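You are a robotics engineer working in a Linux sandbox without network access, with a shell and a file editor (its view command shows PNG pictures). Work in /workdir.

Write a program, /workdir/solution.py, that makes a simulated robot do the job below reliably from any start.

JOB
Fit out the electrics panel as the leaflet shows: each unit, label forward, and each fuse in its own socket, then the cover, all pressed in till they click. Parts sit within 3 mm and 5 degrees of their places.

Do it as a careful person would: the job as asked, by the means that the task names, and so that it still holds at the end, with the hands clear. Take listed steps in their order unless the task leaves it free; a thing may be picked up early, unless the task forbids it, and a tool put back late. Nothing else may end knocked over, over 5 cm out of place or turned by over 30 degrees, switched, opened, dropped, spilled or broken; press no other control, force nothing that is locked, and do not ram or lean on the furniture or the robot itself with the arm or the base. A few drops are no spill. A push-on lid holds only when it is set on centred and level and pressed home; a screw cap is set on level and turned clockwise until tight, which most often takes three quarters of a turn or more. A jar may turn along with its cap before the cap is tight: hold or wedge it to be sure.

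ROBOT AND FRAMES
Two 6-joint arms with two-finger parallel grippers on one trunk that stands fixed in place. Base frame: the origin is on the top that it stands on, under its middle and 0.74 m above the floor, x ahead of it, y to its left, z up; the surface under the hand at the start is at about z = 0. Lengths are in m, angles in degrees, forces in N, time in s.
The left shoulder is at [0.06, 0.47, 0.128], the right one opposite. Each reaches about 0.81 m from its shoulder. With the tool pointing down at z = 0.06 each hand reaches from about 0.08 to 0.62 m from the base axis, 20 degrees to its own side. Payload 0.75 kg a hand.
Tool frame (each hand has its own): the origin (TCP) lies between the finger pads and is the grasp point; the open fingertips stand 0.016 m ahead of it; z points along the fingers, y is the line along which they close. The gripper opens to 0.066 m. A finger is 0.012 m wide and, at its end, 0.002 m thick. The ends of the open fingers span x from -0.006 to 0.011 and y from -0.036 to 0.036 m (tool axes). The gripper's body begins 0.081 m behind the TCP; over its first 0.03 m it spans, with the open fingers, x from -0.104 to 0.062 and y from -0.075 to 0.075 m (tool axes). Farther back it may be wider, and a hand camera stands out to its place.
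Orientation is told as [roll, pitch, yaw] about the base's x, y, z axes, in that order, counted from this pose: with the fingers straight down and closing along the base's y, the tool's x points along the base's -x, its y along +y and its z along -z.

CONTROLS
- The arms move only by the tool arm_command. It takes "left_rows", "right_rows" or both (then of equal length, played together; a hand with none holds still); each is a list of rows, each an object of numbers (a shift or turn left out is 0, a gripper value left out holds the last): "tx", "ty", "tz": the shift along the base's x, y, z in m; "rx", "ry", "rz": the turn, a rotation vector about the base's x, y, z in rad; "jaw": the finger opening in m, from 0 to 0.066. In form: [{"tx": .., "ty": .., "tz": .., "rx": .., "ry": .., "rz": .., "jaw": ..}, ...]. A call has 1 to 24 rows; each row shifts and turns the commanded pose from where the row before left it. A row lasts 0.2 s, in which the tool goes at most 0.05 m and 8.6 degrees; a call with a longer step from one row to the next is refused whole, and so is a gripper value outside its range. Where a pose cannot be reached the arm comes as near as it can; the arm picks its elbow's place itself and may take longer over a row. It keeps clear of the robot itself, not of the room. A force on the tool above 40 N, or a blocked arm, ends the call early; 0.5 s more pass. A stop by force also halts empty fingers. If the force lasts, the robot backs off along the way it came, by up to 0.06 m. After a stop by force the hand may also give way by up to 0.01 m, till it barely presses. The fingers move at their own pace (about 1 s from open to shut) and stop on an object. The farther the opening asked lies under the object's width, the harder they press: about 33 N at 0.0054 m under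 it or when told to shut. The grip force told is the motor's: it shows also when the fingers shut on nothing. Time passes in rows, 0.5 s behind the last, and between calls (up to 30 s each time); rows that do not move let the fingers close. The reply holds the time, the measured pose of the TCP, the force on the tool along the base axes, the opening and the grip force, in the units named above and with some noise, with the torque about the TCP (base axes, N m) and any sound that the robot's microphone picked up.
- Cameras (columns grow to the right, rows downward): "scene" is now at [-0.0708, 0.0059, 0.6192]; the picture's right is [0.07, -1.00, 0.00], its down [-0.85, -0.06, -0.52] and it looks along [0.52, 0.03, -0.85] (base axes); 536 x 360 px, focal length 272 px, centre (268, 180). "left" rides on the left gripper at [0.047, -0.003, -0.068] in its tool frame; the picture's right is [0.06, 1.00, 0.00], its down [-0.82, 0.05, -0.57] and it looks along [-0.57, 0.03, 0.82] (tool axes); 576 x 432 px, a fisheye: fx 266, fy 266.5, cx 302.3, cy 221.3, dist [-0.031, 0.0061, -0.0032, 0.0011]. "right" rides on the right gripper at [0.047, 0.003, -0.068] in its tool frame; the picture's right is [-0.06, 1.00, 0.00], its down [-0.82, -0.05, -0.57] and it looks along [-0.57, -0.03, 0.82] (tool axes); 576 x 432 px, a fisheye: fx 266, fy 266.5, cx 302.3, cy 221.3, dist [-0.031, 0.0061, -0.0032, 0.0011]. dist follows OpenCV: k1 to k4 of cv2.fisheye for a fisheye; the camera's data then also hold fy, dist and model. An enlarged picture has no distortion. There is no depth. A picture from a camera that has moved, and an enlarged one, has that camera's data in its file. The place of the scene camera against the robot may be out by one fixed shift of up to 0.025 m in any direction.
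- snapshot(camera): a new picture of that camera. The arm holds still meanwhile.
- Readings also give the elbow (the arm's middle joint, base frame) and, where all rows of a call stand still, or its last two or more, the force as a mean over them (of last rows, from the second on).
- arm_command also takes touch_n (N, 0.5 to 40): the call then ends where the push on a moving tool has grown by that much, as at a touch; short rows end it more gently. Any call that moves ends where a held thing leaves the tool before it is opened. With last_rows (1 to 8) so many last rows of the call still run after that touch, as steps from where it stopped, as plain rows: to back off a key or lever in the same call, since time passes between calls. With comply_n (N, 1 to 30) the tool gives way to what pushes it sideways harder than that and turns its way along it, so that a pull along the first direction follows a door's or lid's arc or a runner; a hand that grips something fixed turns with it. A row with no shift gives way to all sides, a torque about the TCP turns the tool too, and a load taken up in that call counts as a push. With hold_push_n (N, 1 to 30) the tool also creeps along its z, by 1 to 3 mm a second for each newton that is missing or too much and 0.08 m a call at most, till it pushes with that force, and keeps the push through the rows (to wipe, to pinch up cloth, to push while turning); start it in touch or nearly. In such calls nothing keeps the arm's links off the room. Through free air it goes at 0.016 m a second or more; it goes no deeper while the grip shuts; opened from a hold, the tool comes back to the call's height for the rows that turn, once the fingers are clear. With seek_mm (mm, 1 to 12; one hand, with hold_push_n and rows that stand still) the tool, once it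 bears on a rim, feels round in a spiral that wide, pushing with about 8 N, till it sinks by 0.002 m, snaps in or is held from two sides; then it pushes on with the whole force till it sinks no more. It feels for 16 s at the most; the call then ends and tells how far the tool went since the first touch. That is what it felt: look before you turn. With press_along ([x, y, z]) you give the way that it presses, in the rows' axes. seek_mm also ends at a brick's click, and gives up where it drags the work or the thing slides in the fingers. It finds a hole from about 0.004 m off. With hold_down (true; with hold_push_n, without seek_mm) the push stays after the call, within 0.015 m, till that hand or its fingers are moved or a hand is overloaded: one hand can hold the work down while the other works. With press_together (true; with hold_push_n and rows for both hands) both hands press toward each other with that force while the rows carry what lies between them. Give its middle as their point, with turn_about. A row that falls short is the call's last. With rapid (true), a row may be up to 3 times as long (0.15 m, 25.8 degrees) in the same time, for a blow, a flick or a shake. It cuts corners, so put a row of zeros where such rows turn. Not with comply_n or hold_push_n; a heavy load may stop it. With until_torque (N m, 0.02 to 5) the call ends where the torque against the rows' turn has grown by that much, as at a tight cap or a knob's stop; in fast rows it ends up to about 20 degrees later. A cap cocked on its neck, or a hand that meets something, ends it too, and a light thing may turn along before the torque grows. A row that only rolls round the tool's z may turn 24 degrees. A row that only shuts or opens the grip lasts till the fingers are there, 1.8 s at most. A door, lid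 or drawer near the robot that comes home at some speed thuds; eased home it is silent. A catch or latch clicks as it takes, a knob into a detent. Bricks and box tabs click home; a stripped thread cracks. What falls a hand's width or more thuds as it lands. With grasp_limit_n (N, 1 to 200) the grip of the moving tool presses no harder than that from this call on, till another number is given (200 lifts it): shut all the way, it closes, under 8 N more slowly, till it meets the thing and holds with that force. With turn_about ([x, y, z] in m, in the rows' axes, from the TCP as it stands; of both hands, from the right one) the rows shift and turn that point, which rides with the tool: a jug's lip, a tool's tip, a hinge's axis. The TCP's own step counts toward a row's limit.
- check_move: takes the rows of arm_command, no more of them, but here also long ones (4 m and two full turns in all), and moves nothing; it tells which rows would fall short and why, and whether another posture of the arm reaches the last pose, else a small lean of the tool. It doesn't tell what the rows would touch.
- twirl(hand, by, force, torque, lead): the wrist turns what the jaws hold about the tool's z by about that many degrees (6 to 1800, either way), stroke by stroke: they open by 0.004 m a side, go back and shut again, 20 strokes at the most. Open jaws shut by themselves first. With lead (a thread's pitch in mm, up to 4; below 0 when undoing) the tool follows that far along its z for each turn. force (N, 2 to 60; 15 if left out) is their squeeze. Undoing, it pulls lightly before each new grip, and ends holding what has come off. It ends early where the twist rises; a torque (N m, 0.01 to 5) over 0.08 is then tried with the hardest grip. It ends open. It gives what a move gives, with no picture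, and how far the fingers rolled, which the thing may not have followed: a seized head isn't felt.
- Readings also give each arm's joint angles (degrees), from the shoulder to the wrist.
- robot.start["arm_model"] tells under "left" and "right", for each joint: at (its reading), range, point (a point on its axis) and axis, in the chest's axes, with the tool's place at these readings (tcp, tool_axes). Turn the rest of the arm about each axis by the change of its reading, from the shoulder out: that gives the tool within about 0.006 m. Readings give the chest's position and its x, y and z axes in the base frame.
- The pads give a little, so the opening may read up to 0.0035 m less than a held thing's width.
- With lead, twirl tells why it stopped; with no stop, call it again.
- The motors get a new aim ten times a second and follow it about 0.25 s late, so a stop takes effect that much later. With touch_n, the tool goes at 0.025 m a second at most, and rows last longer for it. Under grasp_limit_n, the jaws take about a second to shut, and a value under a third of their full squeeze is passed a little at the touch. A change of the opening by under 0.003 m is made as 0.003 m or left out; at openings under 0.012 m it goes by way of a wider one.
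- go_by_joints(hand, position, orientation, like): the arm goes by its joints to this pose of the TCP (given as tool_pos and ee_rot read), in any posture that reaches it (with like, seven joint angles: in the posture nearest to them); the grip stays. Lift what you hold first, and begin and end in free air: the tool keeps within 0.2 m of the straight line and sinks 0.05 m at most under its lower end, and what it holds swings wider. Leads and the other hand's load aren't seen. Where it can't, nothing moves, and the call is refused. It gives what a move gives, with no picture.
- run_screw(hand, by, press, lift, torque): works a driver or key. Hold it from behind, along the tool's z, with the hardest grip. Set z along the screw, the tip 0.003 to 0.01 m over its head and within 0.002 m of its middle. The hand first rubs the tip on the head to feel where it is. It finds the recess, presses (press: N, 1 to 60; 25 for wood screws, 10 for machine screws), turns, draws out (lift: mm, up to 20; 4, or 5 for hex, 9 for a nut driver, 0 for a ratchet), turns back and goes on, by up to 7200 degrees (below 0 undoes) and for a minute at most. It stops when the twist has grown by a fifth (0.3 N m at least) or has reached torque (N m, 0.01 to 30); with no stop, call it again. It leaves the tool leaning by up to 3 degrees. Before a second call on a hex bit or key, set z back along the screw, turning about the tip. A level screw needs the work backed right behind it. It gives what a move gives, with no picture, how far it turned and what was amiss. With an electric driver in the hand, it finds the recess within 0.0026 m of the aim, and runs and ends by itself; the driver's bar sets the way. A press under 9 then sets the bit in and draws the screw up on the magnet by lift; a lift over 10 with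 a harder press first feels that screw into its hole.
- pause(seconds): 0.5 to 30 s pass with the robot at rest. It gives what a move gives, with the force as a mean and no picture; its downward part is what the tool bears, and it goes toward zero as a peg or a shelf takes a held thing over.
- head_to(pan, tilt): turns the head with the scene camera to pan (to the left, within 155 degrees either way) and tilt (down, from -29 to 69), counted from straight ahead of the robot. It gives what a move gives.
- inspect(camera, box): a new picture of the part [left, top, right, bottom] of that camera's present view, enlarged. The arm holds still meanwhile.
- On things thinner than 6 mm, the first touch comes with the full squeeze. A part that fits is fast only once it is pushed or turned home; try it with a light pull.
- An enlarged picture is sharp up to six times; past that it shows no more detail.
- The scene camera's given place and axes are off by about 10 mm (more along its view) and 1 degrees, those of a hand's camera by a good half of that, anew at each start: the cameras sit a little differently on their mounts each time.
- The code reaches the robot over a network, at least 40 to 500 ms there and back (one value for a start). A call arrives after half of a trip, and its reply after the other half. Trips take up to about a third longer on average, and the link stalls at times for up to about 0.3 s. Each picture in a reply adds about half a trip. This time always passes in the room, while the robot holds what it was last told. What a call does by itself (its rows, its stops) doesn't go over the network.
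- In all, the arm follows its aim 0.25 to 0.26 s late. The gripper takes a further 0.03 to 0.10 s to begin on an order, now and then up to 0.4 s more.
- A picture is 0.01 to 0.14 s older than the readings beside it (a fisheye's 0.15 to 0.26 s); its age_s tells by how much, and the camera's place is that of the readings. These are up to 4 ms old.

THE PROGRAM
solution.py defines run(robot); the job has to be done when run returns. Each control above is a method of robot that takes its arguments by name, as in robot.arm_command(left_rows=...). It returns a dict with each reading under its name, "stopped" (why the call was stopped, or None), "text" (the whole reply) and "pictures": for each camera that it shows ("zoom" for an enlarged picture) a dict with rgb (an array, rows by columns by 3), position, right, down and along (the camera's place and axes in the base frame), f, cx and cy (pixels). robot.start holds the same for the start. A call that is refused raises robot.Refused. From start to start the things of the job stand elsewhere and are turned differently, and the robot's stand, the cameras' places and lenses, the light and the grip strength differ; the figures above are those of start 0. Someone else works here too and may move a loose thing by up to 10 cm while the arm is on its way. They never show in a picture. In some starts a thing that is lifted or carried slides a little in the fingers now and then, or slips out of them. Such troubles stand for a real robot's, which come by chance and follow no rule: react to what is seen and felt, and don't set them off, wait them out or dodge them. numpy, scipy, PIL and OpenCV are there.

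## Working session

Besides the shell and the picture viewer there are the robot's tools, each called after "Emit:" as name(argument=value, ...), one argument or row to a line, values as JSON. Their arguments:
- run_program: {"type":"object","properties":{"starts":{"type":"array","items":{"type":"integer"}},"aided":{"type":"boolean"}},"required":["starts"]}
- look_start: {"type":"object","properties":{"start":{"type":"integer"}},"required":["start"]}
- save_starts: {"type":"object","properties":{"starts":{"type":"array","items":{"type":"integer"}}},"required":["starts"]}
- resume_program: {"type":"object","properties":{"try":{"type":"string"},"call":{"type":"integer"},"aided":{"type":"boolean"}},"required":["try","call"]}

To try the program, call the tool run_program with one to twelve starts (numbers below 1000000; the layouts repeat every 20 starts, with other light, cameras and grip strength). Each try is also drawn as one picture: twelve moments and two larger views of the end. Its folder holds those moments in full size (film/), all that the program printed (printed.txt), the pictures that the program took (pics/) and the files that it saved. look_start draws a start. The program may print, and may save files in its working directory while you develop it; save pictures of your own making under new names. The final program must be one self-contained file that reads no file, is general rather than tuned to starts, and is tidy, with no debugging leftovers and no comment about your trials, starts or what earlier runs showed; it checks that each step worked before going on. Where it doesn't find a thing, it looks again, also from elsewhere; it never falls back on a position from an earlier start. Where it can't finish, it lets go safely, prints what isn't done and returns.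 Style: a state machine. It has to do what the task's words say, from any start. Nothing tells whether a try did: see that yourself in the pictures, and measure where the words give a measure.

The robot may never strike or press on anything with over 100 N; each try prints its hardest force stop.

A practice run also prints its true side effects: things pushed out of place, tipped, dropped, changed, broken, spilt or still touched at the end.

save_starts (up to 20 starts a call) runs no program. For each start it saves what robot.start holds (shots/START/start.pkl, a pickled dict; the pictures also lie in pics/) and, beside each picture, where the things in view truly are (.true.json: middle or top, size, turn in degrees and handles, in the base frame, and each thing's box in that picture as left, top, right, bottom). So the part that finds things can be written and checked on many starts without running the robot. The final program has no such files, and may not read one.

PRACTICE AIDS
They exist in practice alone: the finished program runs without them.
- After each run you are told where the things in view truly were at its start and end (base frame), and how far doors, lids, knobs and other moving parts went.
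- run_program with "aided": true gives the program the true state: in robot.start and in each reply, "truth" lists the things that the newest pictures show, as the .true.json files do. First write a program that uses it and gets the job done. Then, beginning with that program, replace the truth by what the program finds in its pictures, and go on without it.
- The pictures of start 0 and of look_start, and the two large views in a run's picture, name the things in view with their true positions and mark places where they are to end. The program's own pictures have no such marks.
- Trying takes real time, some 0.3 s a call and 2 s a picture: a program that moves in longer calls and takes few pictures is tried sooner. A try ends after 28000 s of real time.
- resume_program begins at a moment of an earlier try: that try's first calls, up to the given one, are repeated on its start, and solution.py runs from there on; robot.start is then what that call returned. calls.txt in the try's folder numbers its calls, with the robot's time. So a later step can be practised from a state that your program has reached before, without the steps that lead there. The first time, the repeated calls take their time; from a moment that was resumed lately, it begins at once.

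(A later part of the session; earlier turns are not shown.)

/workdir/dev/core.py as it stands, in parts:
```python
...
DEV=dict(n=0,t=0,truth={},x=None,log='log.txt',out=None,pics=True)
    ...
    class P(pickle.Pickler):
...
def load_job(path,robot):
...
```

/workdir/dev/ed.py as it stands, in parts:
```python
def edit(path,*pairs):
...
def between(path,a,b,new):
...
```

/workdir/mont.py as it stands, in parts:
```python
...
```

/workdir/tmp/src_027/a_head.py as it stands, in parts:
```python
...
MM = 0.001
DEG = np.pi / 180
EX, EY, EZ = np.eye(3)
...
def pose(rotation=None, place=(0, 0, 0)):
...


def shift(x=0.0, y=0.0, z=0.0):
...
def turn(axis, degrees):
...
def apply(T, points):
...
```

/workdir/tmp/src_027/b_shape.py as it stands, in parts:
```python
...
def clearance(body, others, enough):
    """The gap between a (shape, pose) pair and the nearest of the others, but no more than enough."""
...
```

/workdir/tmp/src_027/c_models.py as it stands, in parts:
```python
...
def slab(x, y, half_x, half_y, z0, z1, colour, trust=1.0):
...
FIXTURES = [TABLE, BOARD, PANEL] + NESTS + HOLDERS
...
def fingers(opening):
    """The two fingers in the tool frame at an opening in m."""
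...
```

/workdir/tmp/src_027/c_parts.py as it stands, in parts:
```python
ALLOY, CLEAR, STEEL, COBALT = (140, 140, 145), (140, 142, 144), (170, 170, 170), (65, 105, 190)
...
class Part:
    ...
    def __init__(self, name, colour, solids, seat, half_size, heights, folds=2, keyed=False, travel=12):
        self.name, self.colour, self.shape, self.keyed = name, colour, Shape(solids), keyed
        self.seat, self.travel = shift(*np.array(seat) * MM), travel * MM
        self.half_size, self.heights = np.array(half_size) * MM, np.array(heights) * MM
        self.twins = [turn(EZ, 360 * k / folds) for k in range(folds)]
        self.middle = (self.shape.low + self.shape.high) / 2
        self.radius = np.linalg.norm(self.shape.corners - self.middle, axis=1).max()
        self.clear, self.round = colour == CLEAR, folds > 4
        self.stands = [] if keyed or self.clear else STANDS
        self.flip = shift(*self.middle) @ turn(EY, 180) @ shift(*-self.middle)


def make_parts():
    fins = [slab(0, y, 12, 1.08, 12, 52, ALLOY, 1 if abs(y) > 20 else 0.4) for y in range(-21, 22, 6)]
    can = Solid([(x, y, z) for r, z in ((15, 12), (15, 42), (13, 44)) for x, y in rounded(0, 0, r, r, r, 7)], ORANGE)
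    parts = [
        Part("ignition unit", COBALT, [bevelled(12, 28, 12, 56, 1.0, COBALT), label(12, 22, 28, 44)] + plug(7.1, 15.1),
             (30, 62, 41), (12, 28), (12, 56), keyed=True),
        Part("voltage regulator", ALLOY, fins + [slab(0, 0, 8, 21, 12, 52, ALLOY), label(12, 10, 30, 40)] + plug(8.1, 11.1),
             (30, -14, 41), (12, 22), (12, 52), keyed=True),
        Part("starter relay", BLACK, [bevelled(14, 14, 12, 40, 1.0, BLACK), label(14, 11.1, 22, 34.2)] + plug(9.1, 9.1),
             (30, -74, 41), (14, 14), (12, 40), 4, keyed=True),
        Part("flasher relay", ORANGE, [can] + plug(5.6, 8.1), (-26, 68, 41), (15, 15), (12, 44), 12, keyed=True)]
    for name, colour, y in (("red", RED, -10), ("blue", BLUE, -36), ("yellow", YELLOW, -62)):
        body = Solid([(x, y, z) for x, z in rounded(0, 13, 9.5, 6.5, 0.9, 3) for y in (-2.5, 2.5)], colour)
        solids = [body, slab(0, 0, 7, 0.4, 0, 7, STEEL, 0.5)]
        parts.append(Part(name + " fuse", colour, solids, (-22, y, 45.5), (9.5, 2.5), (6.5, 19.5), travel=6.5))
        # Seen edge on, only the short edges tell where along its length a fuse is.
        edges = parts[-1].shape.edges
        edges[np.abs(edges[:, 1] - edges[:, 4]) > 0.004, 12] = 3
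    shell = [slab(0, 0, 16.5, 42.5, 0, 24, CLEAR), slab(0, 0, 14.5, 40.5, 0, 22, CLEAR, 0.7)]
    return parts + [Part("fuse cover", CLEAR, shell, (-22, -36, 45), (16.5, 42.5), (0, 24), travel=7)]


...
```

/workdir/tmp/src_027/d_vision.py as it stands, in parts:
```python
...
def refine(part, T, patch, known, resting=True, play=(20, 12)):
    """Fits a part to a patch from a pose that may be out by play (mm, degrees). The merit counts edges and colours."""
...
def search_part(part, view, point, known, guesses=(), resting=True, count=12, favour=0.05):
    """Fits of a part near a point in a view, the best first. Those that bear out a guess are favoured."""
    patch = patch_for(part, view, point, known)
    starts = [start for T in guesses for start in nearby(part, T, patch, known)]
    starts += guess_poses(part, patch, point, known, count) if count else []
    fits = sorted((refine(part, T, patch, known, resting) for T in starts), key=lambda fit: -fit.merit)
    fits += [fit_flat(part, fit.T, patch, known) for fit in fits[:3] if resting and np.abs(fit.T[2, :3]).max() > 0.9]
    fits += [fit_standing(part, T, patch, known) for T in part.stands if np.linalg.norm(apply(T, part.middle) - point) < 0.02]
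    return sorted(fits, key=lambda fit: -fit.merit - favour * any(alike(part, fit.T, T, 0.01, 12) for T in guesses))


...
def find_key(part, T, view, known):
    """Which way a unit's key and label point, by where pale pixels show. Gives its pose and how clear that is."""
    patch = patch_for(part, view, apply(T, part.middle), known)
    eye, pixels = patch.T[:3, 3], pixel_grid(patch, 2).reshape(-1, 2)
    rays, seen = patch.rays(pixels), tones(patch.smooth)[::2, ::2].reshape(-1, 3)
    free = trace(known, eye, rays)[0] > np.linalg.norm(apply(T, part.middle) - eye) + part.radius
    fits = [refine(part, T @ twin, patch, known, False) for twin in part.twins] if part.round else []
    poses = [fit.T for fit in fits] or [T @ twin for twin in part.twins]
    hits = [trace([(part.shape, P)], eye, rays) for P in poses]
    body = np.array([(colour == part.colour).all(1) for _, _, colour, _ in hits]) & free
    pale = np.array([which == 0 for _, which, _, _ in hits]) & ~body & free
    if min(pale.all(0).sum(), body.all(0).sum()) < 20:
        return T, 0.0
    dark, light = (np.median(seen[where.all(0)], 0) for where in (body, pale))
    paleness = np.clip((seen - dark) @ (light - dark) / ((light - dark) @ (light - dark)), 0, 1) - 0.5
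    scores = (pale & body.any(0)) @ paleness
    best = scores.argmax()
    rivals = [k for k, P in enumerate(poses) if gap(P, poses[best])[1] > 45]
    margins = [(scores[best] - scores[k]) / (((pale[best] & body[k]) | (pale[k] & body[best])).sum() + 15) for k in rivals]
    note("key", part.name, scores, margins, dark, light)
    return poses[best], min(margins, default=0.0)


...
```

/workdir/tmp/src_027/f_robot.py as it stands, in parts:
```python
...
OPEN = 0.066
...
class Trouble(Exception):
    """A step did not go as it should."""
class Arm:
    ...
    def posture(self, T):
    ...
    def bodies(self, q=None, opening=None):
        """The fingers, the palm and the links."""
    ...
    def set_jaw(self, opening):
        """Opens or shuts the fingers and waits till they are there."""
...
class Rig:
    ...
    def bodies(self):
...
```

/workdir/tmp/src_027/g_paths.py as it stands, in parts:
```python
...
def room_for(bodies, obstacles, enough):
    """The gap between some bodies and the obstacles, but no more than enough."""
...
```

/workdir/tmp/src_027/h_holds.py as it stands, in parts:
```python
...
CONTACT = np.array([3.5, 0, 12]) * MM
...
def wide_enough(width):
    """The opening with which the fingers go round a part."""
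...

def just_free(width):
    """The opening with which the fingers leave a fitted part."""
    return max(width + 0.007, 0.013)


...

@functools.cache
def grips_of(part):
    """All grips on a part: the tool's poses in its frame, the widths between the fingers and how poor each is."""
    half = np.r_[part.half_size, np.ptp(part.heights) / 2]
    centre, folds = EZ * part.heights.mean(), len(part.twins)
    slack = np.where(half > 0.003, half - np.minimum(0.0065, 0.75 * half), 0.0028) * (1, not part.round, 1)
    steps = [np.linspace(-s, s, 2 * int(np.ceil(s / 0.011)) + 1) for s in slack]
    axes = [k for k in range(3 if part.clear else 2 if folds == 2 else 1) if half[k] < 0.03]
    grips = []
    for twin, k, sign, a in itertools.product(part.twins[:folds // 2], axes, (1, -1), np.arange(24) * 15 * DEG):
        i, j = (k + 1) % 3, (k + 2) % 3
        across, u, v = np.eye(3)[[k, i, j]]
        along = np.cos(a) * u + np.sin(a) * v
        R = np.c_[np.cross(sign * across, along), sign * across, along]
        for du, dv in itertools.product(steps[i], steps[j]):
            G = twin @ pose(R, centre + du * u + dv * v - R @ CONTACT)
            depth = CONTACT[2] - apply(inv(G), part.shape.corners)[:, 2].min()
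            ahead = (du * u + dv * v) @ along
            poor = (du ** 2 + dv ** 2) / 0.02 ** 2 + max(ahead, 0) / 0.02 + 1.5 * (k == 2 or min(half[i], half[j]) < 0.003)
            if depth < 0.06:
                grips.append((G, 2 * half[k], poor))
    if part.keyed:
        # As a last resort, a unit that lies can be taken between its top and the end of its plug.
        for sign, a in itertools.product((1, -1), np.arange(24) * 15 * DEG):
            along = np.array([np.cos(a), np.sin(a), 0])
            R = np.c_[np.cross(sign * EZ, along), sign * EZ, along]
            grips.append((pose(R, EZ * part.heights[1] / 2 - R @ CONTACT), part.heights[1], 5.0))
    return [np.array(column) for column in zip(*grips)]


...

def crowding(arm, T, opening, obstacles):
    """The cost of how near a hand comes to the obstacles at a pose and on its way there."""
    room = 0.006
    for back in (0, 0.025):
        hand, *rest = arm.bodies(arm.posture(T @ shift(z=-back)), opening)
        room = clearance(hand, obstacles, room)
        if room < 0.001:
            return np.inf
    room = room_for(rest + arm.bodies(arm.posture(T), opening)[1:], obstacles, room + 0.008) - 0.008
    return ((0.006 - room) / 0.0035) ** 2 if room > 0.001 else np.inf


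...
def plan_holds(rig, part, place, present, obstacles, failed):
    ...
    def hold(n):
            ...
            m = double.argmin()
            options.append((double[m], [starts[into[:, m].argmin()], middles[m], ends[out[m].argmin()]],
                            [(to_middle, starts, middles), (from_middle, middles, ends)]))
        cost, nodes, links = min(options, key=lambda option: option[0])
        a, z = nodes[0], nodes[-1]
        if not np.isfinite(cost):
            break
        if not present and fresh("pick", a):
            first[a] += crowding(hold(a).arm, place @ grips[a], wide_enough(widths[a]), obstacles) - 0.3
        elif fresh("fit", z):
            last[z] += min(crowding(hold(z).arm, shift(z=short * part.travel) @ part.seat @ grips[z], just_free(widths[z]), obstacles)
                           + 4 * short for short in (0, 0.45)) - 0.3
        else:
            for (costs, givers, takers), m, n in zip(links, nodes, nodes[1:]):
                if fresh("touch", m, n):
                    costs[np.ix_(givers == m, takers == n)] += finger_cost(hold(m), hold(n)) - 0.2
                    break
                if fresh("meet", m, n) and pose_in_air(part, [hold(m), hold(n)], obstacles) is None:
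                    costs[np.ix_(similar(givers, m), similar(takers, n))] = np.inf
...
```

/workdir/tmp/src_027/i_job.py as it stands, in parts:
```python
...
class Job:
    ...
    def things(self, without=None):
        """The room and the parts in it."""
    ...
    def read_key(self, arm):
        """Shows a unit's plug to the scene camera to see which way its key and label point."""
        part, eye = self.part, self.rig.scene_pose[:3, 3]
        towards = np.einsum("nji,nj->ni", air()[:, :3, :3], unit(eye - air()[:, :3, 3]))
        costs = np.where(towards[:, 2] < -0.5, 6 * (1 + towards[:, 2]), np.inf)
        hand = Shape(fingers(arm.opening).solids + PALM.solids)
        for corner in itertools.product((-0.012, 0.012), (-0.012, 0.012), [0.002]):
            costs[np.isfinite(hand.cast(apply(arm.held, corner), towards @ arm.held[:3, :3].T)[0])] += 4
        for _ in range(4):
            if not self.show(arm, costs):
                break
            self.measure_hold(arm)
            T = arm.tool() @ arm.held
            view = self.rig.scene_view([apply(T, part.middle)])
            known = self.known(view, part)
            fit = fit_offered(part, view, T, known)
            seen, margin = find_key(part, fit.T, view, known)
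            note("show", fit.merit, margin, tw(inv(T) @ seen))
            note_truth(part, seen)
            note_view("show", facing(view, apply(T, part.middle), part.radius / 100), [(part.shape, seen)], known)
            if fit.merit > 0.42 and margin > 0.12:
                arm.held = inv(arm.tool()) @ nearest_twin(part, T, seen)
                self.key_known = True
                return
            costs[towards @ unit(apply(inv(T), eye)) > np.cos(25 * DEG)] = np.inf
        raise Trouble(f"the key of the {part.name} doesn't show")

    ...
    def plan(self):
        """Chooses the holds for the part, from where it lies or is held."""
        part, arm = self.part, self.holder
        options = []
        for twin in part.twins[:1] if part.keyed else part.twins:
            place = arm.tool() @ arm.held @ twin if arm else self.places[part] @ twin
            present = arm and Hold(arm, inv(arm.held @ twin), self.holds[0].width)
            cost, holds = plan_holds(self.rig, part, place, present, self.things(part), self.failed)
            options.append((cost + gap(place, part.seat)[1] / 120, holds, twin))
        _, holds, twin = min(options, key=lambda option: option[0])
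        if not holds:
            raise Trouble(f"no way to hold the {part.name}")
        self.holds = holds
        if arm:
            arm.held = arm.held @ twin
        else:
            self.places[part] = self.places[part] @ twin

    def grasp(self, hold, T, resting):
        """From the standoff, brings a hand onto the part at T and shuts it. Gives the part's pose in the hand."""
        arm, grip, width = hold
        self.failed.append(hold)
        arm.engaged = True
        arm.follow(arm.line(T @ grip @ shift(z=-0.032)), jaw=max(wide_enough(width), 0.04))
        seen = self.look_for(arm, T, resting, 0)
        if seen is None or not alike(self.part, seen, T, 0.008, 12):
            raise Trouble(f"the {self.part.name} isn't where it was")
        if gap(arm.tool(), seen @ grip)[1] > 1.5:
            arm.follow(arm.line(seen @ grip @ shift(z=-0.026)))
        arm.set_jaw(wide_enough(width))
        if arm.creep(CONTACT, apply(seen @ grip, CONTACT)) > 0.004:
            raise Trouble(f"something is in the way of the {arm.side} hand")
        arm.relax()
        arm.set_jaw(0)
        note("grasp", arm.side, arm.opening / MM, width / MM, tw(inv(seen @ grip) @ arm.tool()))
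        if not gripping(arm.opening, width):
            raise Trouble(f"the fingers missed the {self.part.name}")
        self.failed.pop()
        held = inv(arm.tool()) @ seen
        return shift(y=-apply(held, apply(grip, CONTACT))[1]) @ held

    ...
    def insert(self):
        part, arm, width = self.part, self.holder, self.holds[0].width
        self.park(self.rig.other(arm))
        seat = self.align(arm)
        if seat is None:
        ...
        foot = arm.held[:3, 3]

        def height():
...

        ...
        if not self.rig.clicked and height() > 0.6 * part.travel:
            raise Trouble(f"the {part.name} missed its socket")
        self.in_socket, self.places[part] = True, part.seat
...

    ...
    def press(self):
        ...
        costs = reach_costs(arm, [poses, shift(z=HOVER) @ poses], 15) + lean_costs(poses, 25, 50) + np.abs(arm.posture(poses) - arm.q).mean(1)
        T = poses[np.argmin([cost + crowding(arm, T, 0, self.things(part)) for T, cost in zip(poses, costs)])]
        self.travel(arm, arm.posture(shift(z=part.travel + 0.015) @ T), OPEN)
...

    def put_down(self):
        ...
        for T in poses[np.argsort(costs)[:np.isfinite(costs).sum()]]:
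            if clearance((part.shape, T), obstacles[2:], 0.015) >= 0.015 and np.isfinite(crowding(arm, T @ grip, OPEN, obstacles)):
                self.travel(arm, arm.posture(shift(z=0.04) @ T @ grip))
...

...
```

```bash
cd /workdir; sed -n 56,71p runs/027_start12/calls.txt | cut -c1-150; grep -E "^ *(5[0-9]|6[0-9]) " runs/027_start12/log.txt | grep -v creep | cut -c1-150; echo; grep -B12 -m1 "TROUBLE" runs/026_start8/log.txt | grep -v creep | cut -c1-150;  grep -B6 "TROUBLE.*left the tool" runs/025_start17/log.txt | grep -v creep | cut -c1-150; grep -l "left the tool" runs/*/log.txt runs/*/printed.txt
```

```text
56 157.4 s inspect
57 159.4 s arm_command
58 160.7 s arm_command
59 161.9 s arm_command
60 162.9 s arm_command
61 164.1 s arm_command
62 165.4 s arm_command
63 166.4 s arm_command
64 168.1 s arm_command
65 169.8 s arm_command
66 170.9 s arm_command
67 173.5 s arm_command
68 173.8 s inspect
69 178.3 s arm_command
70 181.9 s arm_command
71 182.3 s inspect
 50 look right 1.06 0.51 [-0.19 20 23 -2.27 179 0.90]
 50    truth  ignition unit est-true [-9.77 -8.65 -0.66] tilt 89.5/90 yaw 37.6/-47 true-seat [-106 -311 -43]
 50 plan ignition unit 1.24 4 -0.30 -0.30 [0.00 0.00] ((right [1.00 0.00 0.00] [0.00 1.00 0.00] [0.00 0.00 34]) (left [0.00 -0.00 -1.00] [-1.00 0.00 0
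 52 look right 1.42 0.63 [0.02 0.20 68 0.04 -179 -0.48]
 52    truth  ignition unit est-true [-1.15 0.08 -0.32] tilt 89.6/90 yaw 47.7/-47 true-seat [-106 -311 -43]
 52 plan ignition unit 1.24 4 -0.30 -0.30 [0.00 0.00] ((right [-1.00 0.00 -0.00] [0.00 1.00 0.00] [0.00 0.00 34]) (left [0.00 -0.00 -1.00] [-1.00 0.00
 54 look right 1.38 0.64 [-0.13 -0.09 -0.37 0.03 -0.02 0.00]
 54    truth  ignition unit est-true [-0.80 0.25 -0.46] tilt 89.7/90 yaw 48.4/-47 true-seat [-106 -311 -43]
 56 look right 1.37 0.64 [-0.02 0.03 -0.08 0.06 0.00 -0.00]
 56    truth  ignition unit est-true [-0.75 0.31 -0.48] tilt 89.7/90 yaw 47.9/-47 true-seat [-106 -311 -43]
 66 grasp right 55.20 56.00 [1.42 0.14 0.52 0.27 -0.20 0.47]
 67 ===== INSPECT ignition unit 173.50 real 255
 68    slid? (1.03 1.03 0.73 1.03 1.03 1.03 0.66 0.77 1.03 0.59)
 68 hold right 0.56 1.03 381.70 55.20 [-0.38 -0.14 0.26 -0.09 -0.60 0.07]
 68    truth  ignition unit est-true [0.11 1.02 -0.72] tilt 90.2/90 yaw -152.1/-47 true-seat [-108 -312 2.10]
 69    TEXT stopped in row 8 (right hand): the held thing left the tool; the commanded pose is now the measured one
 69 TROUBLE the right arm was stopped: stopped in row 8 (right hand): the held thing left the tool; the commanded pose is now the measured one
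 69 ===== RECOVER ignition unit 178.30 real 260
 69 ===== FIND ignition unit 178.30 real 260

 51 ===== PICK ignition unit 79.90 real 269
 51 plan ignition unit 1.45 3 -0.29 -0.30 [0.00 0.00] ((right [-1.00 0.00 -0.00] [0.00 -1.00 0.00] [0.00 0.00 34]) (left [0.00 -0.00 -1.00] [1.00 0.00
 53 look right 1.50 0.64 [2.18 -2.35 -1.68 -0.32 0.16 -0.88]
 53    truth  ignition unit est-true [-0.55 0.03 -1.10] tilt 89.2/90 yaw -149.8/102 true-seat [-112 -340 -43]
 55 look right 1.41 0.60 [1.19 0.58 0.84 -0.17 -2.66 -0.70]
 55    truth  ignition unit est-true [0.38 -0.47 -1.20] tilt 91.8/90 yaw 24.6/102 true-seat [-112 -340 -43]
 64 grasp right 55.20 56.00 [1.21 1.28 2.09 -0.02 -0.32 -0.03]
 65    TEXT stopped in row 5 (right hand): the held thing left the tool; the commanded pose is now the measured one
 65 TROUBLE the right arm was stopped: stopped in row 5 (right hand): the held thing left the tool; the commanded pose is now the measured one
448 grasp left 33.60 33.00 [-0.10 0.21 0.59 -0.14 -0.18 0.11]
449    TEXT stopped in row 8 (left hand): the held thing left the tool; the commanded pose is now the measured one
449 TROUBLE the left arm was stopped: stopped in row 8 (left hand): the held thing left the tool; the commanded pose is now the measured one
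runs/025_start17/log.txt
runs/026_start8/log.txt
runs/027_start10/log.txt
runs/027_start12/log.txt
runs/025_start17/printed.txt
runs/026_start8/printed.txt
runs/027_start10/printed.txt
runs/027_start12/printed.txt
```

```bash
cd /workdir/dev; cat ed.py; python - <<'E'
from ed import *
edit('c_parts.py',
 '''solids = [body, slab(0, 0, 7, 0.4, 0, 7, STEEL, 0.5)]''',
 '''solids = [body] + [slab(x, 0, 2.5, 0.4, 0, 7, STEEL, 0.5) for x in (-4.5, 4.5)]''',
 '''self.flip = shift(*self.middle) @ turn(EY, 180) @ shift(*-self.middle)''',
 '''self.flip = shift(z=self.heights.sum()) @ turn(EY, 180)''')
edit('d_vision.py',
 '''    fits = sorted((refine(part, T, patch, known, resting) for T in starts), key=lambda fit: -fit.merit)
''','''    fits = sorted((refine(part, T, patch, known, resting) for T in starts), key=lambda fit: -fit.merit)
    fits += [refine(part, fit.T @ part.flip, patch, known, resting) for fit in fits[:2] if count and not part.clear]
    fits.sort(key=lambda fit: -fit.merit)
''',
 '''np.clip((seen - dark) @ (light - dark) / ((light - dark) @ (light - dark)), 0, 1) - 0.5''',
 '''np.clip(2.2 * (seen - dark) @ (light - dark) / ((light - dark) @ (light - dark)) - 0.65, -0.5, 0.5)''')
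edit('h_holds.py',
 '''half - np.minimum(0.0065, 0.75 * half), 0.0028) * (1, not part.round, 1)''',
 '''half - np.minimum(0.0065, 0.75 * half), 0) * (1, not part.round, 1)''',
 '''    return [np.array(column) for column in zip(*grips)]
''','''    if part.stands:
        # A fuse that lies flat is taken by its ends, with the fingertips just clear of the ground.
        for sign, face, a, z in itertools.product((1, -1), (EY, -EY), np.arange(-3, 4) * 15 * DEG, (0.0085, 0.013, 0.016)):
            along, depth = np.cos(a) * face + np.sin(a) * EZ, 0.004 * np.cos(a) + 0.005 * abs(np.sin(a)) - 0.0012
            R = np.c_[np.cross(sign * EX, along), sign * EX, along]
            grips.append((pose(R, z * EZ - depth * face - R @ CONTACT), 2 * half[0], 1.5 + abs(a)))
    return [np.array(column) for column in zip(*grips)]
''',
 '''def just_free(width):
    """The opening with which the fingers leave a fitted part."""''',
 '''def just_free(width):
    """The opening with which the fingers pass a part where there is little room."""''',
 '''    return max(width + 0.007, 0.013)''','''    return np.clip(width + 0.007, 0.013, OPEN)''')
between('h_holds.py','def crowding(','@functools.cache\ndef air','''def crowding(arm, T, openings, obstacles):
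    """The cost of how near a hand comes to the obstacles at a pose and on its way there."""
    way = [T, T @ shift(z=-0.025)]
    room = room_for([(fingers(opening), P) for opening in openings for P in way], obstacles, 0.006)
    if room > 0.001:
        room = room_for([body for P in way for body in arm.bodies(arm.posture(P))[1:]], obstacles, room + 0.008) - 0.008
    return ((0.006 - room) / 0.0035) ** 2 if room > 0.001 else np.inf


''')
edit('h_holds.py',
 '''first[a] += crowding(hold(a).arm, place @ grips[a], wide_enough(widths[a]), obstacles) - 0.3''',
 '''first[a] += min(crowding(hold(a).arm, place @ grips[a], (widths[a], opening(widths[a])), obstacles) + extra
                            for opening, extra in ((wide_enough, 0), (just_free, 1.5))) - 0.3''',
 '''@ grips[z], just_free(widths[z]), obstacles)''','''@ grips[z], [just_free(widths[z])], obstacles)''')
edit('i_job.py',
 '''cost + crowding(arm, T, 0, self.things(part))''','''cost + crowding(arm, T, [0], self.things(part))''',
 '''crowding(arm, T @ grip, OPEN, obstacles)''','''crowding(arm, T @ grip, [OPEN], obstacles)''',
 '''        options = []
        for twin in''','''        options = []
        if not arm:
            self.places[part] = shift(z=-clearance((part.shape, self.places[part]), FIXTURES, 0)) @ self.places[part]
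        for twin in''',
 '''        arm.set_jaw(wide_enough(width))
        if arm.creep''','''        sweep = [(fingers(opening), seen @ grip) for opening in (width, wide_enough(width))]
        arm.set_jaw(just_free(width) if room_for(sweep, self.things(self.part), 0.002) < 0.002 else wide_enough(width))
        if arm.creep''',
 '''margin > 0.12:''','''margin > 0.14:''',
 '''            raise Trouble(f"the {part.name} missed its socket")''',
 '''            self.key_known = not part.keyed
            raise Trouble(f"the {part.name} missed its socket")''')
E
cd ..; grep -n "class Dummy" -A12 dev/*.py | head -30; sed -n 1,60p dev/t16.py
```

```text
def edit(path,*pairs):
    p='/workdir/src/'+path; s=open(p).read()
    for a,b in zip(pairs[::2],pairs[1::2]):
        assert s.count(a)==1,(s.count(a),a); s=s.replace(a,b)
    open(p,'w').write(s)
def between(path,a,b,new):
    p='/workdir/src/'+path; s=open(p).read()
    assert s.count(a)==1,(s.count(a),a); i=s.index(a); j=s.index(b,i+1)
    open(p,'w').write(s[:i]+new+s[j:])
# planner on the true layouts
from data import *
import glob
from multiprocessing import Pool
class R: start=pickle.load(open('/workdir/shots/0/start.pkl','rb'))
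def one(r):
    import io; DEV['out']=io.StringIO()
    D=load(r); rig=Rig(R); rig.base=D['W']
    for a in rig.arms: a.q=a.rest
    lf=D['truth'].get('electrics leaflet',dict(centre=(0.27-D['W'][0,3],0,0)))['centre']
    room=FIXTURES+[(LEAFLET,shift(lf[0]+D['W'][0,3]-0.09,lf[1]))]+[(s,rig.base) for s in TRUNK]
    places={}
    for part in PARTS:
        v=[v for v in D['V'] if v.tag=='szoom' and v.name==part.name][0]; balance(v,room[2:])
        T=search_part(part,v,apply(D['W'],D['truth'][part.name]['centre']),room)[0].T
        if part.clear and T[2,2]<-0.5: T=T@shift(*part.middle)@turn(EY,180)@shift(*-part.middle)
        places[part]=T
    out=[]
    for part in PARTS:
        t=time.time(); T=places.pop(part); obs=room+[(p.shape,P) for p,P in places.items()]
        c,h=min([plan_holds(rig,part,T@tw_,None,obs,[]) for tw_ in ([HERE] if part.keyed else part.twins)],key=lambda x:x[0])
        out.append('%.1f %s %.0fs'%(c,''.join(x.arm.side[0] for x in h),time.time()-t)); places[part]=part.seat
    print(r[-3:],' | '.join(out),flush=True)
    return DEV['out'].getvalue()
runs=[r for r in sorted(glob.glob('/workdir/runs/01[23]_*')) if os.path.exists(r+'/log.pkl') and (len(sys.argv)<2 or r[-3:] in sys.argv)]
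cv2.setNumThreads(1)
with Pool(2) as P: open('/workdir/tmp/o.txt','w').write('\n'.join(P.map(one,runs,1)))
```

```bash
cd /workdir; cat > dev/t38.py <<'E'
# planner on the states after drops
from core import *
import glob,io
from multiprocessing import Pool
class R: start=None; Refused=KeyError
def one(c):
    DEV['out']=io.StringIO()
    s,n=c.split('/'); job,state=load_job('runs/027_start%s/ckpt/%s.pkl'%(s,n),R)
    t=time.time(); job.failed=[]
    p=apply(job.places[job.part],job.part.middle)/MM
    try: job.plan(); 
    except Trouble as e: pass
    l=[x for x in DEV['out'].getvalue().split('\n') if x]
    l.sort(key=lambda x:float(x.split()[4]))
    print(c,state.name,DEV['x'],job.part.name,p.round(),'%.0fs'%(time.time()-t),l[0][14:].replace('0.00','0').replace('1.00','1') if l else 'NONE',flush=True)
cases=sys.argv[1:] or '0/433 0/485 0/532 10/557 10/719 10/796 12/428 12/466 12/567 14/642 14/703 14/848 18/358 19/442 19/454 19/557 14/197'.split()
with Pool(2) as P: P.map(one,cases,1)
E
export OMP_NUM_THREADS=1 OPENBLAS_NUM_THREADS=1; grep -h -B1 "no way to hold" runs/027_start*/log.txt | grep PICK | awk '{printf "%s ",$1}' | cut -c1-300; echo; python dev/t38.py 2>&1 | tail -20
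```

```text
437 440 443 445 448 485 488 491 494 497 500 503 532 534 536 538 540 542 545 547 550 552 554 556 558 560 562 564 566 568 570 572 574 576 578 580 582 584 586 588 590 592 594 637 796 798 800 802 862 864 866 868 870 872 874 876 426 428 430 432 434 436 438 466 468 470 472 474 476 567 569 571 573 575 577 

    s,n=c.split('/'); job,state=load_job('runs/027_start%s/ckpt/%s.pkl'%(s,n),R)
                                ~~~~~~~~^^^^^^^^^^^^^^^^^^^^^^^^^^^^^^^^^^^^^^^^
  File "/workdir/dev/core.py", line 70, in load_job
    job,state,d=U(open(path,'rb')).load(); DEV.update(d); return job,State[state]
                  ~~~~^^^^^^^^^^^
FileNotFoundError: [Errno 2] No such file or directory: 'runs/027_start19/ckpt/442.pkl'
"""

The above exception was the direct cause of the following exception:

Traceback (most recent call last):
  File "/workdir/dev/t38.py", line 17, in <module>
    with Pool(2) as P: P.map(one,cases,1)
                       ~~~~~^^^^^^^^^^^^^
FileNotFoundError: [Errno 2] No such file or directory: 'runs/027_start19/ckpt/442.pkl'
```

```bash
cd /workdir; export OMP_NUM_THREADS=1 OPENBLAS_NUM_THREADS=1; ls runs/027_start19/ckpt | tr '\n' ' ' | cut -c150-420; echo; python dev/t38.py 0/433 0/485 0/532 10/557 10/719 10/796 12/426 12/428 12/466 12/567 14/642 14/703 14/848 18/358 19/454 19/557 14/197 2>&1 | tail -20 | cut -c1-220
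```

```text
.pkl 1172.pkl 1175.pkl 118.pkl 1190.pkl 1195.pkl 1209.pkl 122.pkl 1251.pkl 1253.pkl 1267.pkl 1309.pkl 1315.pkl 1329.pkl 136.pkl 1371.pkl 1373.pkl 1387.pkl 140.pkl 1429.pkl 1434.pkl 1448.pkl 1490.pkl 1501.pkl 1504.pkl 160.pkl 161.pkl 164.pkl 166.pkl 193.pkl 195.pkl 198.pk

0/485 FIND 0.3445 blue fuse [-148.  -22.    6.] 1s NONE
0/433 FIND 0.3445 red fuse [-100.  -15.   13.] 3s use 6.58 304 1.68 -0.03 [1.50 0.01] ((right [0 -1 0] [-1 -0 -0] [0 2.80 8.50]) (left [0 0 -1] [0 -1 0] [0 0 15]))
0/532 FIND 0.3445 yellow fuse [-22. -57.  54.] 4s w fuse 9.89 445 1.62 -0.03 [1.76 0.01] ((left [0 0.97 -0.26] [1 0 0] [0 -3.96 8.50]) (right [0 0 -1] [0 -1 0] [0 0 15]))
10/719 PICK 0.2945 blue fuse [-28. -15.  62.] 6s fuse 8.86 214 1.08 5.50 [2.29] ((right [0 0.71 -0.71] [-1 -0 -0] [0 -5.16 16]))
10/557 PICK 0.2945 red fuse [-24.  -6.  57.] 10s use 15.09 790 2.06 -0.03 [1.76 0.01 1.51] ((right [-0 -0.97 -0.26] [1 0 0] [0 3.96 16]) (left [0.26 0 0.97] [0 -1 0] [0 0 11]) (right [0 -0 -1] [-1 0 0] [0 0 15]))
10/796 FIND 0.2945 blue fuse [-111.   -8.   13.] 4s fuse 6.01 353 1.17 -0.03 [1.76 0.01] ((left [0 0.97 0.26] [1 0 0] [0 -3.96 8.50]) (right [0 0 -1] [0 1 0] [0 0 15]))
12/426 FIND 0.2945 red fuse [ -82. -176.   22.] 2s NONE
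12/428 FIND 0.2945 red fuse [ -83. -183.   12.] 1s NONE
12/567 FIND 0.2945 yellow fuse [ -42. -125.   16.] 4s w fuse 8.57 486 1.65 1.13 [1.50 0.01] ((right [0 1 0] [-1 -0 -0] [0 -2.80 8.50]) (left [0 0 -1] [0 -1 0] [0 0 15]))
12/466 FIND 0.2945 blue fuse [-96.  33.  13.] 5s fuse 6.30 322 1.46 -0.03 [1.76 0.01] ((right [0 0.97 0.26] [1 0 0] [0 -3.96 8.50]) (left [0 0 -1] [0 1 0] [0 0 15]))
14/642 PICK 0.2945 red fuse [-23. -36.  62.] 1s use -0.01 6 0.01 -0.03 [0.01] ((right [0 0 -1] [0 1 0] [0 0 15]))
14/848 FIND 0.2945 yellow fuse [-34. -91.  38.] 2s w fuse 7.20 140 1.56 0.88 [1.50 0.01] ((right [0 1 0] [1 0 0] [0 -2.80 8.50]) (left [0.26 0 -0.97] [0 1 0] [0 0 15]))
14/703 PICK 0.2945 blue fuse [-24. -26.  56.] 3s fuse 5.40 184 0.55 -0.03 [1.76 0.01] ((left [0 0.97 0.26] [1 0 0] [0 -3.96 8.50]) (right [0 0 -1] [0 1 0] [0 0 15]))
19/454 FIND 0.3445 red fuse [  -0. -145.   17.] 5s use 16.18 591 3.14 -0.03 [1.76 0.01 1.51] ((right [0 0.97 -0.26] [-1 -0 -0] [0 -3.96 16]) (left [-0.26 0 0.97] [0 1 0] [0 0 11]) (right [0 -0 -1] [-1 0 0] [0 0 15]))
18/358 FIND 0.2945 red fuse [-158.  -55.   10.] 10s use 7.78 808 0.61 -0.03 [0.01 1.51] ((left [0.26 0 0.97] [0 -1 0] [0 0 11]) (right [0 -0 -1] [-1 0 0] [0 0 15]))
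19/557 PICK 0.3445 yellow fuse [ -75. -195.   22.] 4s w fuse 10.44 506 1.71 2.48 [2.29 0.01] ((right [0 0.71 0.71] [-1 -0 -0] [0 -5.16 8.50]) (left [0.26 0 -0.97] [0 1 0] [0 0 15]))
14/197 FIND 0.2945 voltage regulator [-283.  -24.   23.] 2s NONE
```

```bash
cd /workdir; sed -n '/^182 TROUBLE/,/^207 TROUBLE/p' runs/027_start14/log.txt | grep -E "zoom|truth" | head -16 | cut -c1-150; sed -n '/^222 =====/,/^390 TROUBLE/p' runs/027_start14/log.txt | grep -E "zoom|=====|look|in\?|check|show|TEXT|pressed" | cut -c1-130 | head -50; ls runs/027_start14/dbg/{1[89],2[0-9],3[0-9]}?_*.jpg | xargs -n1 basename | sed 's/.jpg//' | tr '\n' ' '
```

```text
189 zoom voltage regulator 0.58 [25 7.80 71]
189    truth  voltage regulator est-true [-164 68 45] tilt 89.5/30 yaw 0.5/-90 true-seat [159 -46 -41]
190 zoom voltage regulator 0.49 [-13 293 40]
190    truth  voltage regulator est-true [-201 353 14] tilt 88.7/30 yaw -152.7/-90 true-seat [159 -46 -41]
191 zoom voltage regulator 0.40 [-82 70 53]
191    truth  voltage regulator est-true [-270 130 27] tilt 83.1/30 yaw -2.0/-90 true-seat [159 -46 -41]
192 zoom voltage regulator 0.89 [-283 -24 23]
192    truth  voltage regulator est-true [-471 36 -2.93] tilt 86.0/30 yaw 86.2/-90 true-seat [159 -46 -41]
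193 zoom voltage regulator 0.42 [13 67 70]
193    truth  voltage regulator est-true [-176 127 44] tilt 88.0/30 yaw -1.7/-90 true-seat [159 -46 -41]
194 zoom voltage regulator 0.43 [-78 -49 58]
194    truth  voltage regulator est-true [-267 11 32] tilt 79.6/30 yaw -179.1/-90 true-seat [159 -46 -41]
195 zoom voltage regulator 0.47 [-81 20 58]
195    truth  voltage regulator est-true [-269 80 32] tilt 56.0/30 yaw -179.1/-90 true-seat [159 -46 -41]
196 zoom voltage regulator 0.40 [2.39 -87 67]
196    truth  voltage regulator est-true [-186 -27 41] tilt 49.0/30 yaw -97.3/-90 true-seat [159 -46 -41]
222 ===== SEARCH voltage regulator 444.40 real 779
225 zoom voltage regulator 0.37 [-15 295 40]
226 zoom voltage regulator 0.44 [-62 92 61]
227 zoom voltage regulator 0.21 [243 -421 19]
230 zoom voltage regulator 0.66 [-31 84 72]
231 zoom voltage regulator 0.19 [213 -410 24]
232 zoom voltage regulator 0.32 [118 -420 19]
235 zoom voltage regulator 0.49 [-23 324 29]
236 zoom voltage regulator 0.36 [-103 265 40]
237 zoom voltage regulator 0.45 [-29 115 67]
240 zoom voltage regulator 0.45 [-9.42 292 40]
241 zoom voltage regulator 0.19 [113 -400 19]
242 zoom voltage regulator 0.33 [-65 94 62]
246 zoom voltage regulator 0.50 [-45 47 64]
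247 zoom voltage regulator 0.39 [-64 -90 57]
248 zoom voltage regulator 0.32 [-16 266 39]
251 zoom voltage regulator 0.54 [41 -97 68]
252 zoom voltage regulator 0.47 [-8.42 -94 74]
253 zoom voltage regulator 0.53 [-28 -84 73]
256 zoom voltage regulator 0.44 [-28 -126 47]
257 zoom voltage regulator 0.84 [201 -54 30]
258 zoom voltage regulator 0.35 [-144 -189 30]
261 zoom voltage regulator 0.40 [-24 -103 64]
262 zoom voltage regulator 0.31 [-15 36 54]
263 zoom voltage regulator 0.54 [93 -375 36]
264 ===== PICK voltage regulator 746.10 real 1047
266 look right 0.56 0.43 [3.19 -4.13 -1.45 -0.51 -1.27 -7.34]
268 look right 0.63 0.50 [-0.67 2.17 -1.12 0.53 -0.35 -7.25]
280 ===== INSPECT voltage regulator 775.40 real 1073
285 show 0.79 0.13 [1.38 -1.19 2.70 -0.50 -0.08 -0.43]
285 ===== HAND_OVER voltage regulator 787.90 real 1094
289 look left 0.83 0.79 [2.01 0.30 -0.52 -0.24 -0.78 -0.59]
291 look left 0.65 0.63 [0.17 0.29 0.04 -0.05 0.29 0.25]
304 ===== INSPECT voltage regulator 832.40 real 1131
305 ===== INSERT voltage regulator 832.40 real 1134
333    in? False [-2.14 2.59 -1.78 0.37 0.44 -0.05]
336 ===== CHECK voltage regulator 883.30 real 1186
338 check voltage regulator 0.59 277.60 [0.33 1.72 -3.27 -0.69 -0.36 -0.72]
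338 ===== PRESS voltage regulator 888.40 real 1190
358    pressed to [1.06 -0.30 14]
360 ===== CHECK voltage regulator 922.50 real 1214
362 check voltage regulator 0.56 260.20 [0.15 1.55 -3.16 -0.84 -0.24 -0.81]
362 ===== PRESS voltage regulator 927.60 real 1219
386    pressed to [-0.15 -0.34 12]
388 ===== CHECK voltage regulator 966.40 real 1250
390 check voltage regulator 0.56 262.20 [0.13 1.54 -2.61 -0.92 -0.41 -1.10]
189_zoom 190_zoom 191_zoom 192_zoom 193_zoom 194_zoom 195_zoom 196_zoom 197_zoom 199_zoom 200_zoom 202_zoom 203_zoom 205_zoom 207_zoom 209_zoom 214_zoom 215_zoom 216_zoom 217_zoom 218_zoom 219_zoom 220_zoom 221_zoom 222_zoom 225_zoom 226_zoom 227_zoom 230_zoom 231_zoom 232_zoom 235_zoom 236_zoom 237_zoom 240_zoom 241_zoom 242_zoom 246_zoom 247_zoom 248_zoom 251_zoom 252_zoom 253_zoom 256_zoom 257_zoom 258_zoom 261_zoom 262_zoom 263_zoom 266_look 268_look 281_hold 284_hold 285_show 287_hold 289_look 291_look 305_hold 308_hold 311_hold 334_scene 338_check 362_check 390_check 392_zoom 394_look 396_look 
```

```bash
cd /workdir; D=runs/027_start14/dbg; python mont.py tmp/m.jpg 5 280 $D/{192_zoom,257_zoom,266_look,268_look,281_hold,285_show,289_look,305_hold,311_hold,334_scene,338_check,390_check,392_zoom,394_look,396_look}.jpg; sed -n '/^311 /,/^338 check/p' runs/027_start14/log.txt | cut -c1-140 | head -42
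```

```text
311    slid? (0.57 0.40 0.19 0.33 0.40 0.40 0.06 0.16 0.30 0.20)
311 hold left 0.57 0.57 367.00 23.20 [-0.02 0.01 0.09 -0.06 0.03 -0.02]
311    truth  voltage regulator est-true [0.56 0.95 -13] tilt 0.2/180 yaw -0.1/-90 true-seat [-0.42 -1.00 33]
312 seat 0.81 776.70 [-0.16 0.33 -0.50 -0.08 -0.00 -0.04]
312 align [0.36 -0.43 21 0.05 -0.15 -0.10]
313    creep 0 [0.88 0.50 -4.06] [0.60 0.59 -3.42]
314    creep 1 [1.08 0.41 -1.96] [1.42 0.95 -4.35]
315    creep 2 [0.91 0.59 -1.60] [2.12 1.37 -5.41]
316    creep 3 [0.60 0.09 0.20] [2.46 1.38 -4.79]
317    creep 0 [0.08 -0.23 1.37] [2.41 1.31 -3.37]
318    push [0.00 0.00 0.00] [5.20 -9.30 0.20] 0.00
319    push [-0.20 0.10 -0.30] [2.00 -4.10 -0.40] 0.00
320    push [-0.80 1.20 -0.94] [-5.30 6.60 -2.50] 0.36
321    push [-0.40 0.59 -2.82] [1.70 -3.60 0.90] 0.14
322    push [-1.09 0.99 -4.54] [-2.00 3.50 0.10] 0.36
323    push [-1.29 1.09 -5.14] [1.90 -4.20 7.80] 0.36
324    push [-1.29 1.19 -5.34] [1.90 -4.10 18] 0.36
325    push [-1.29 1.09 -5.24] [-6.70 8.80 10] 0.36
326    push [-1.29 1.19 -5.34] [0.80 -1.60 21] 0.36
327    push [-1.20 1.08 -5.23] [-1.00 1.60 20] 0.28
328    push [-1.19 1.09 -5.24] [-5.00 9.50 19] 0.36
329    push [-1.19 1.09 -5.24] [-5.70 11 20] 0.36
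330    push [-1.20 1.09 -5.25] [-6.00 12 22] 0.42
331    push [-1.10 1.09 -5.35] [-0.70 0.10 29] 0.42
333    in? False [-2.14 2.59 -1.78 0.37 0.44 -0.05]
334    truth  voltage regulator est-true [0.33 0.79 -14] tilt 0.5/180 yaw -0.1/-90 true-seat [-2.42 2.00 12]
336 ===== CHECK voltage regulator 883.30 real 1186
338 check voltage regulator 0.59 277.60 [0.33 1.72 -3.27 -0.69 -0.36 -0.72]
```

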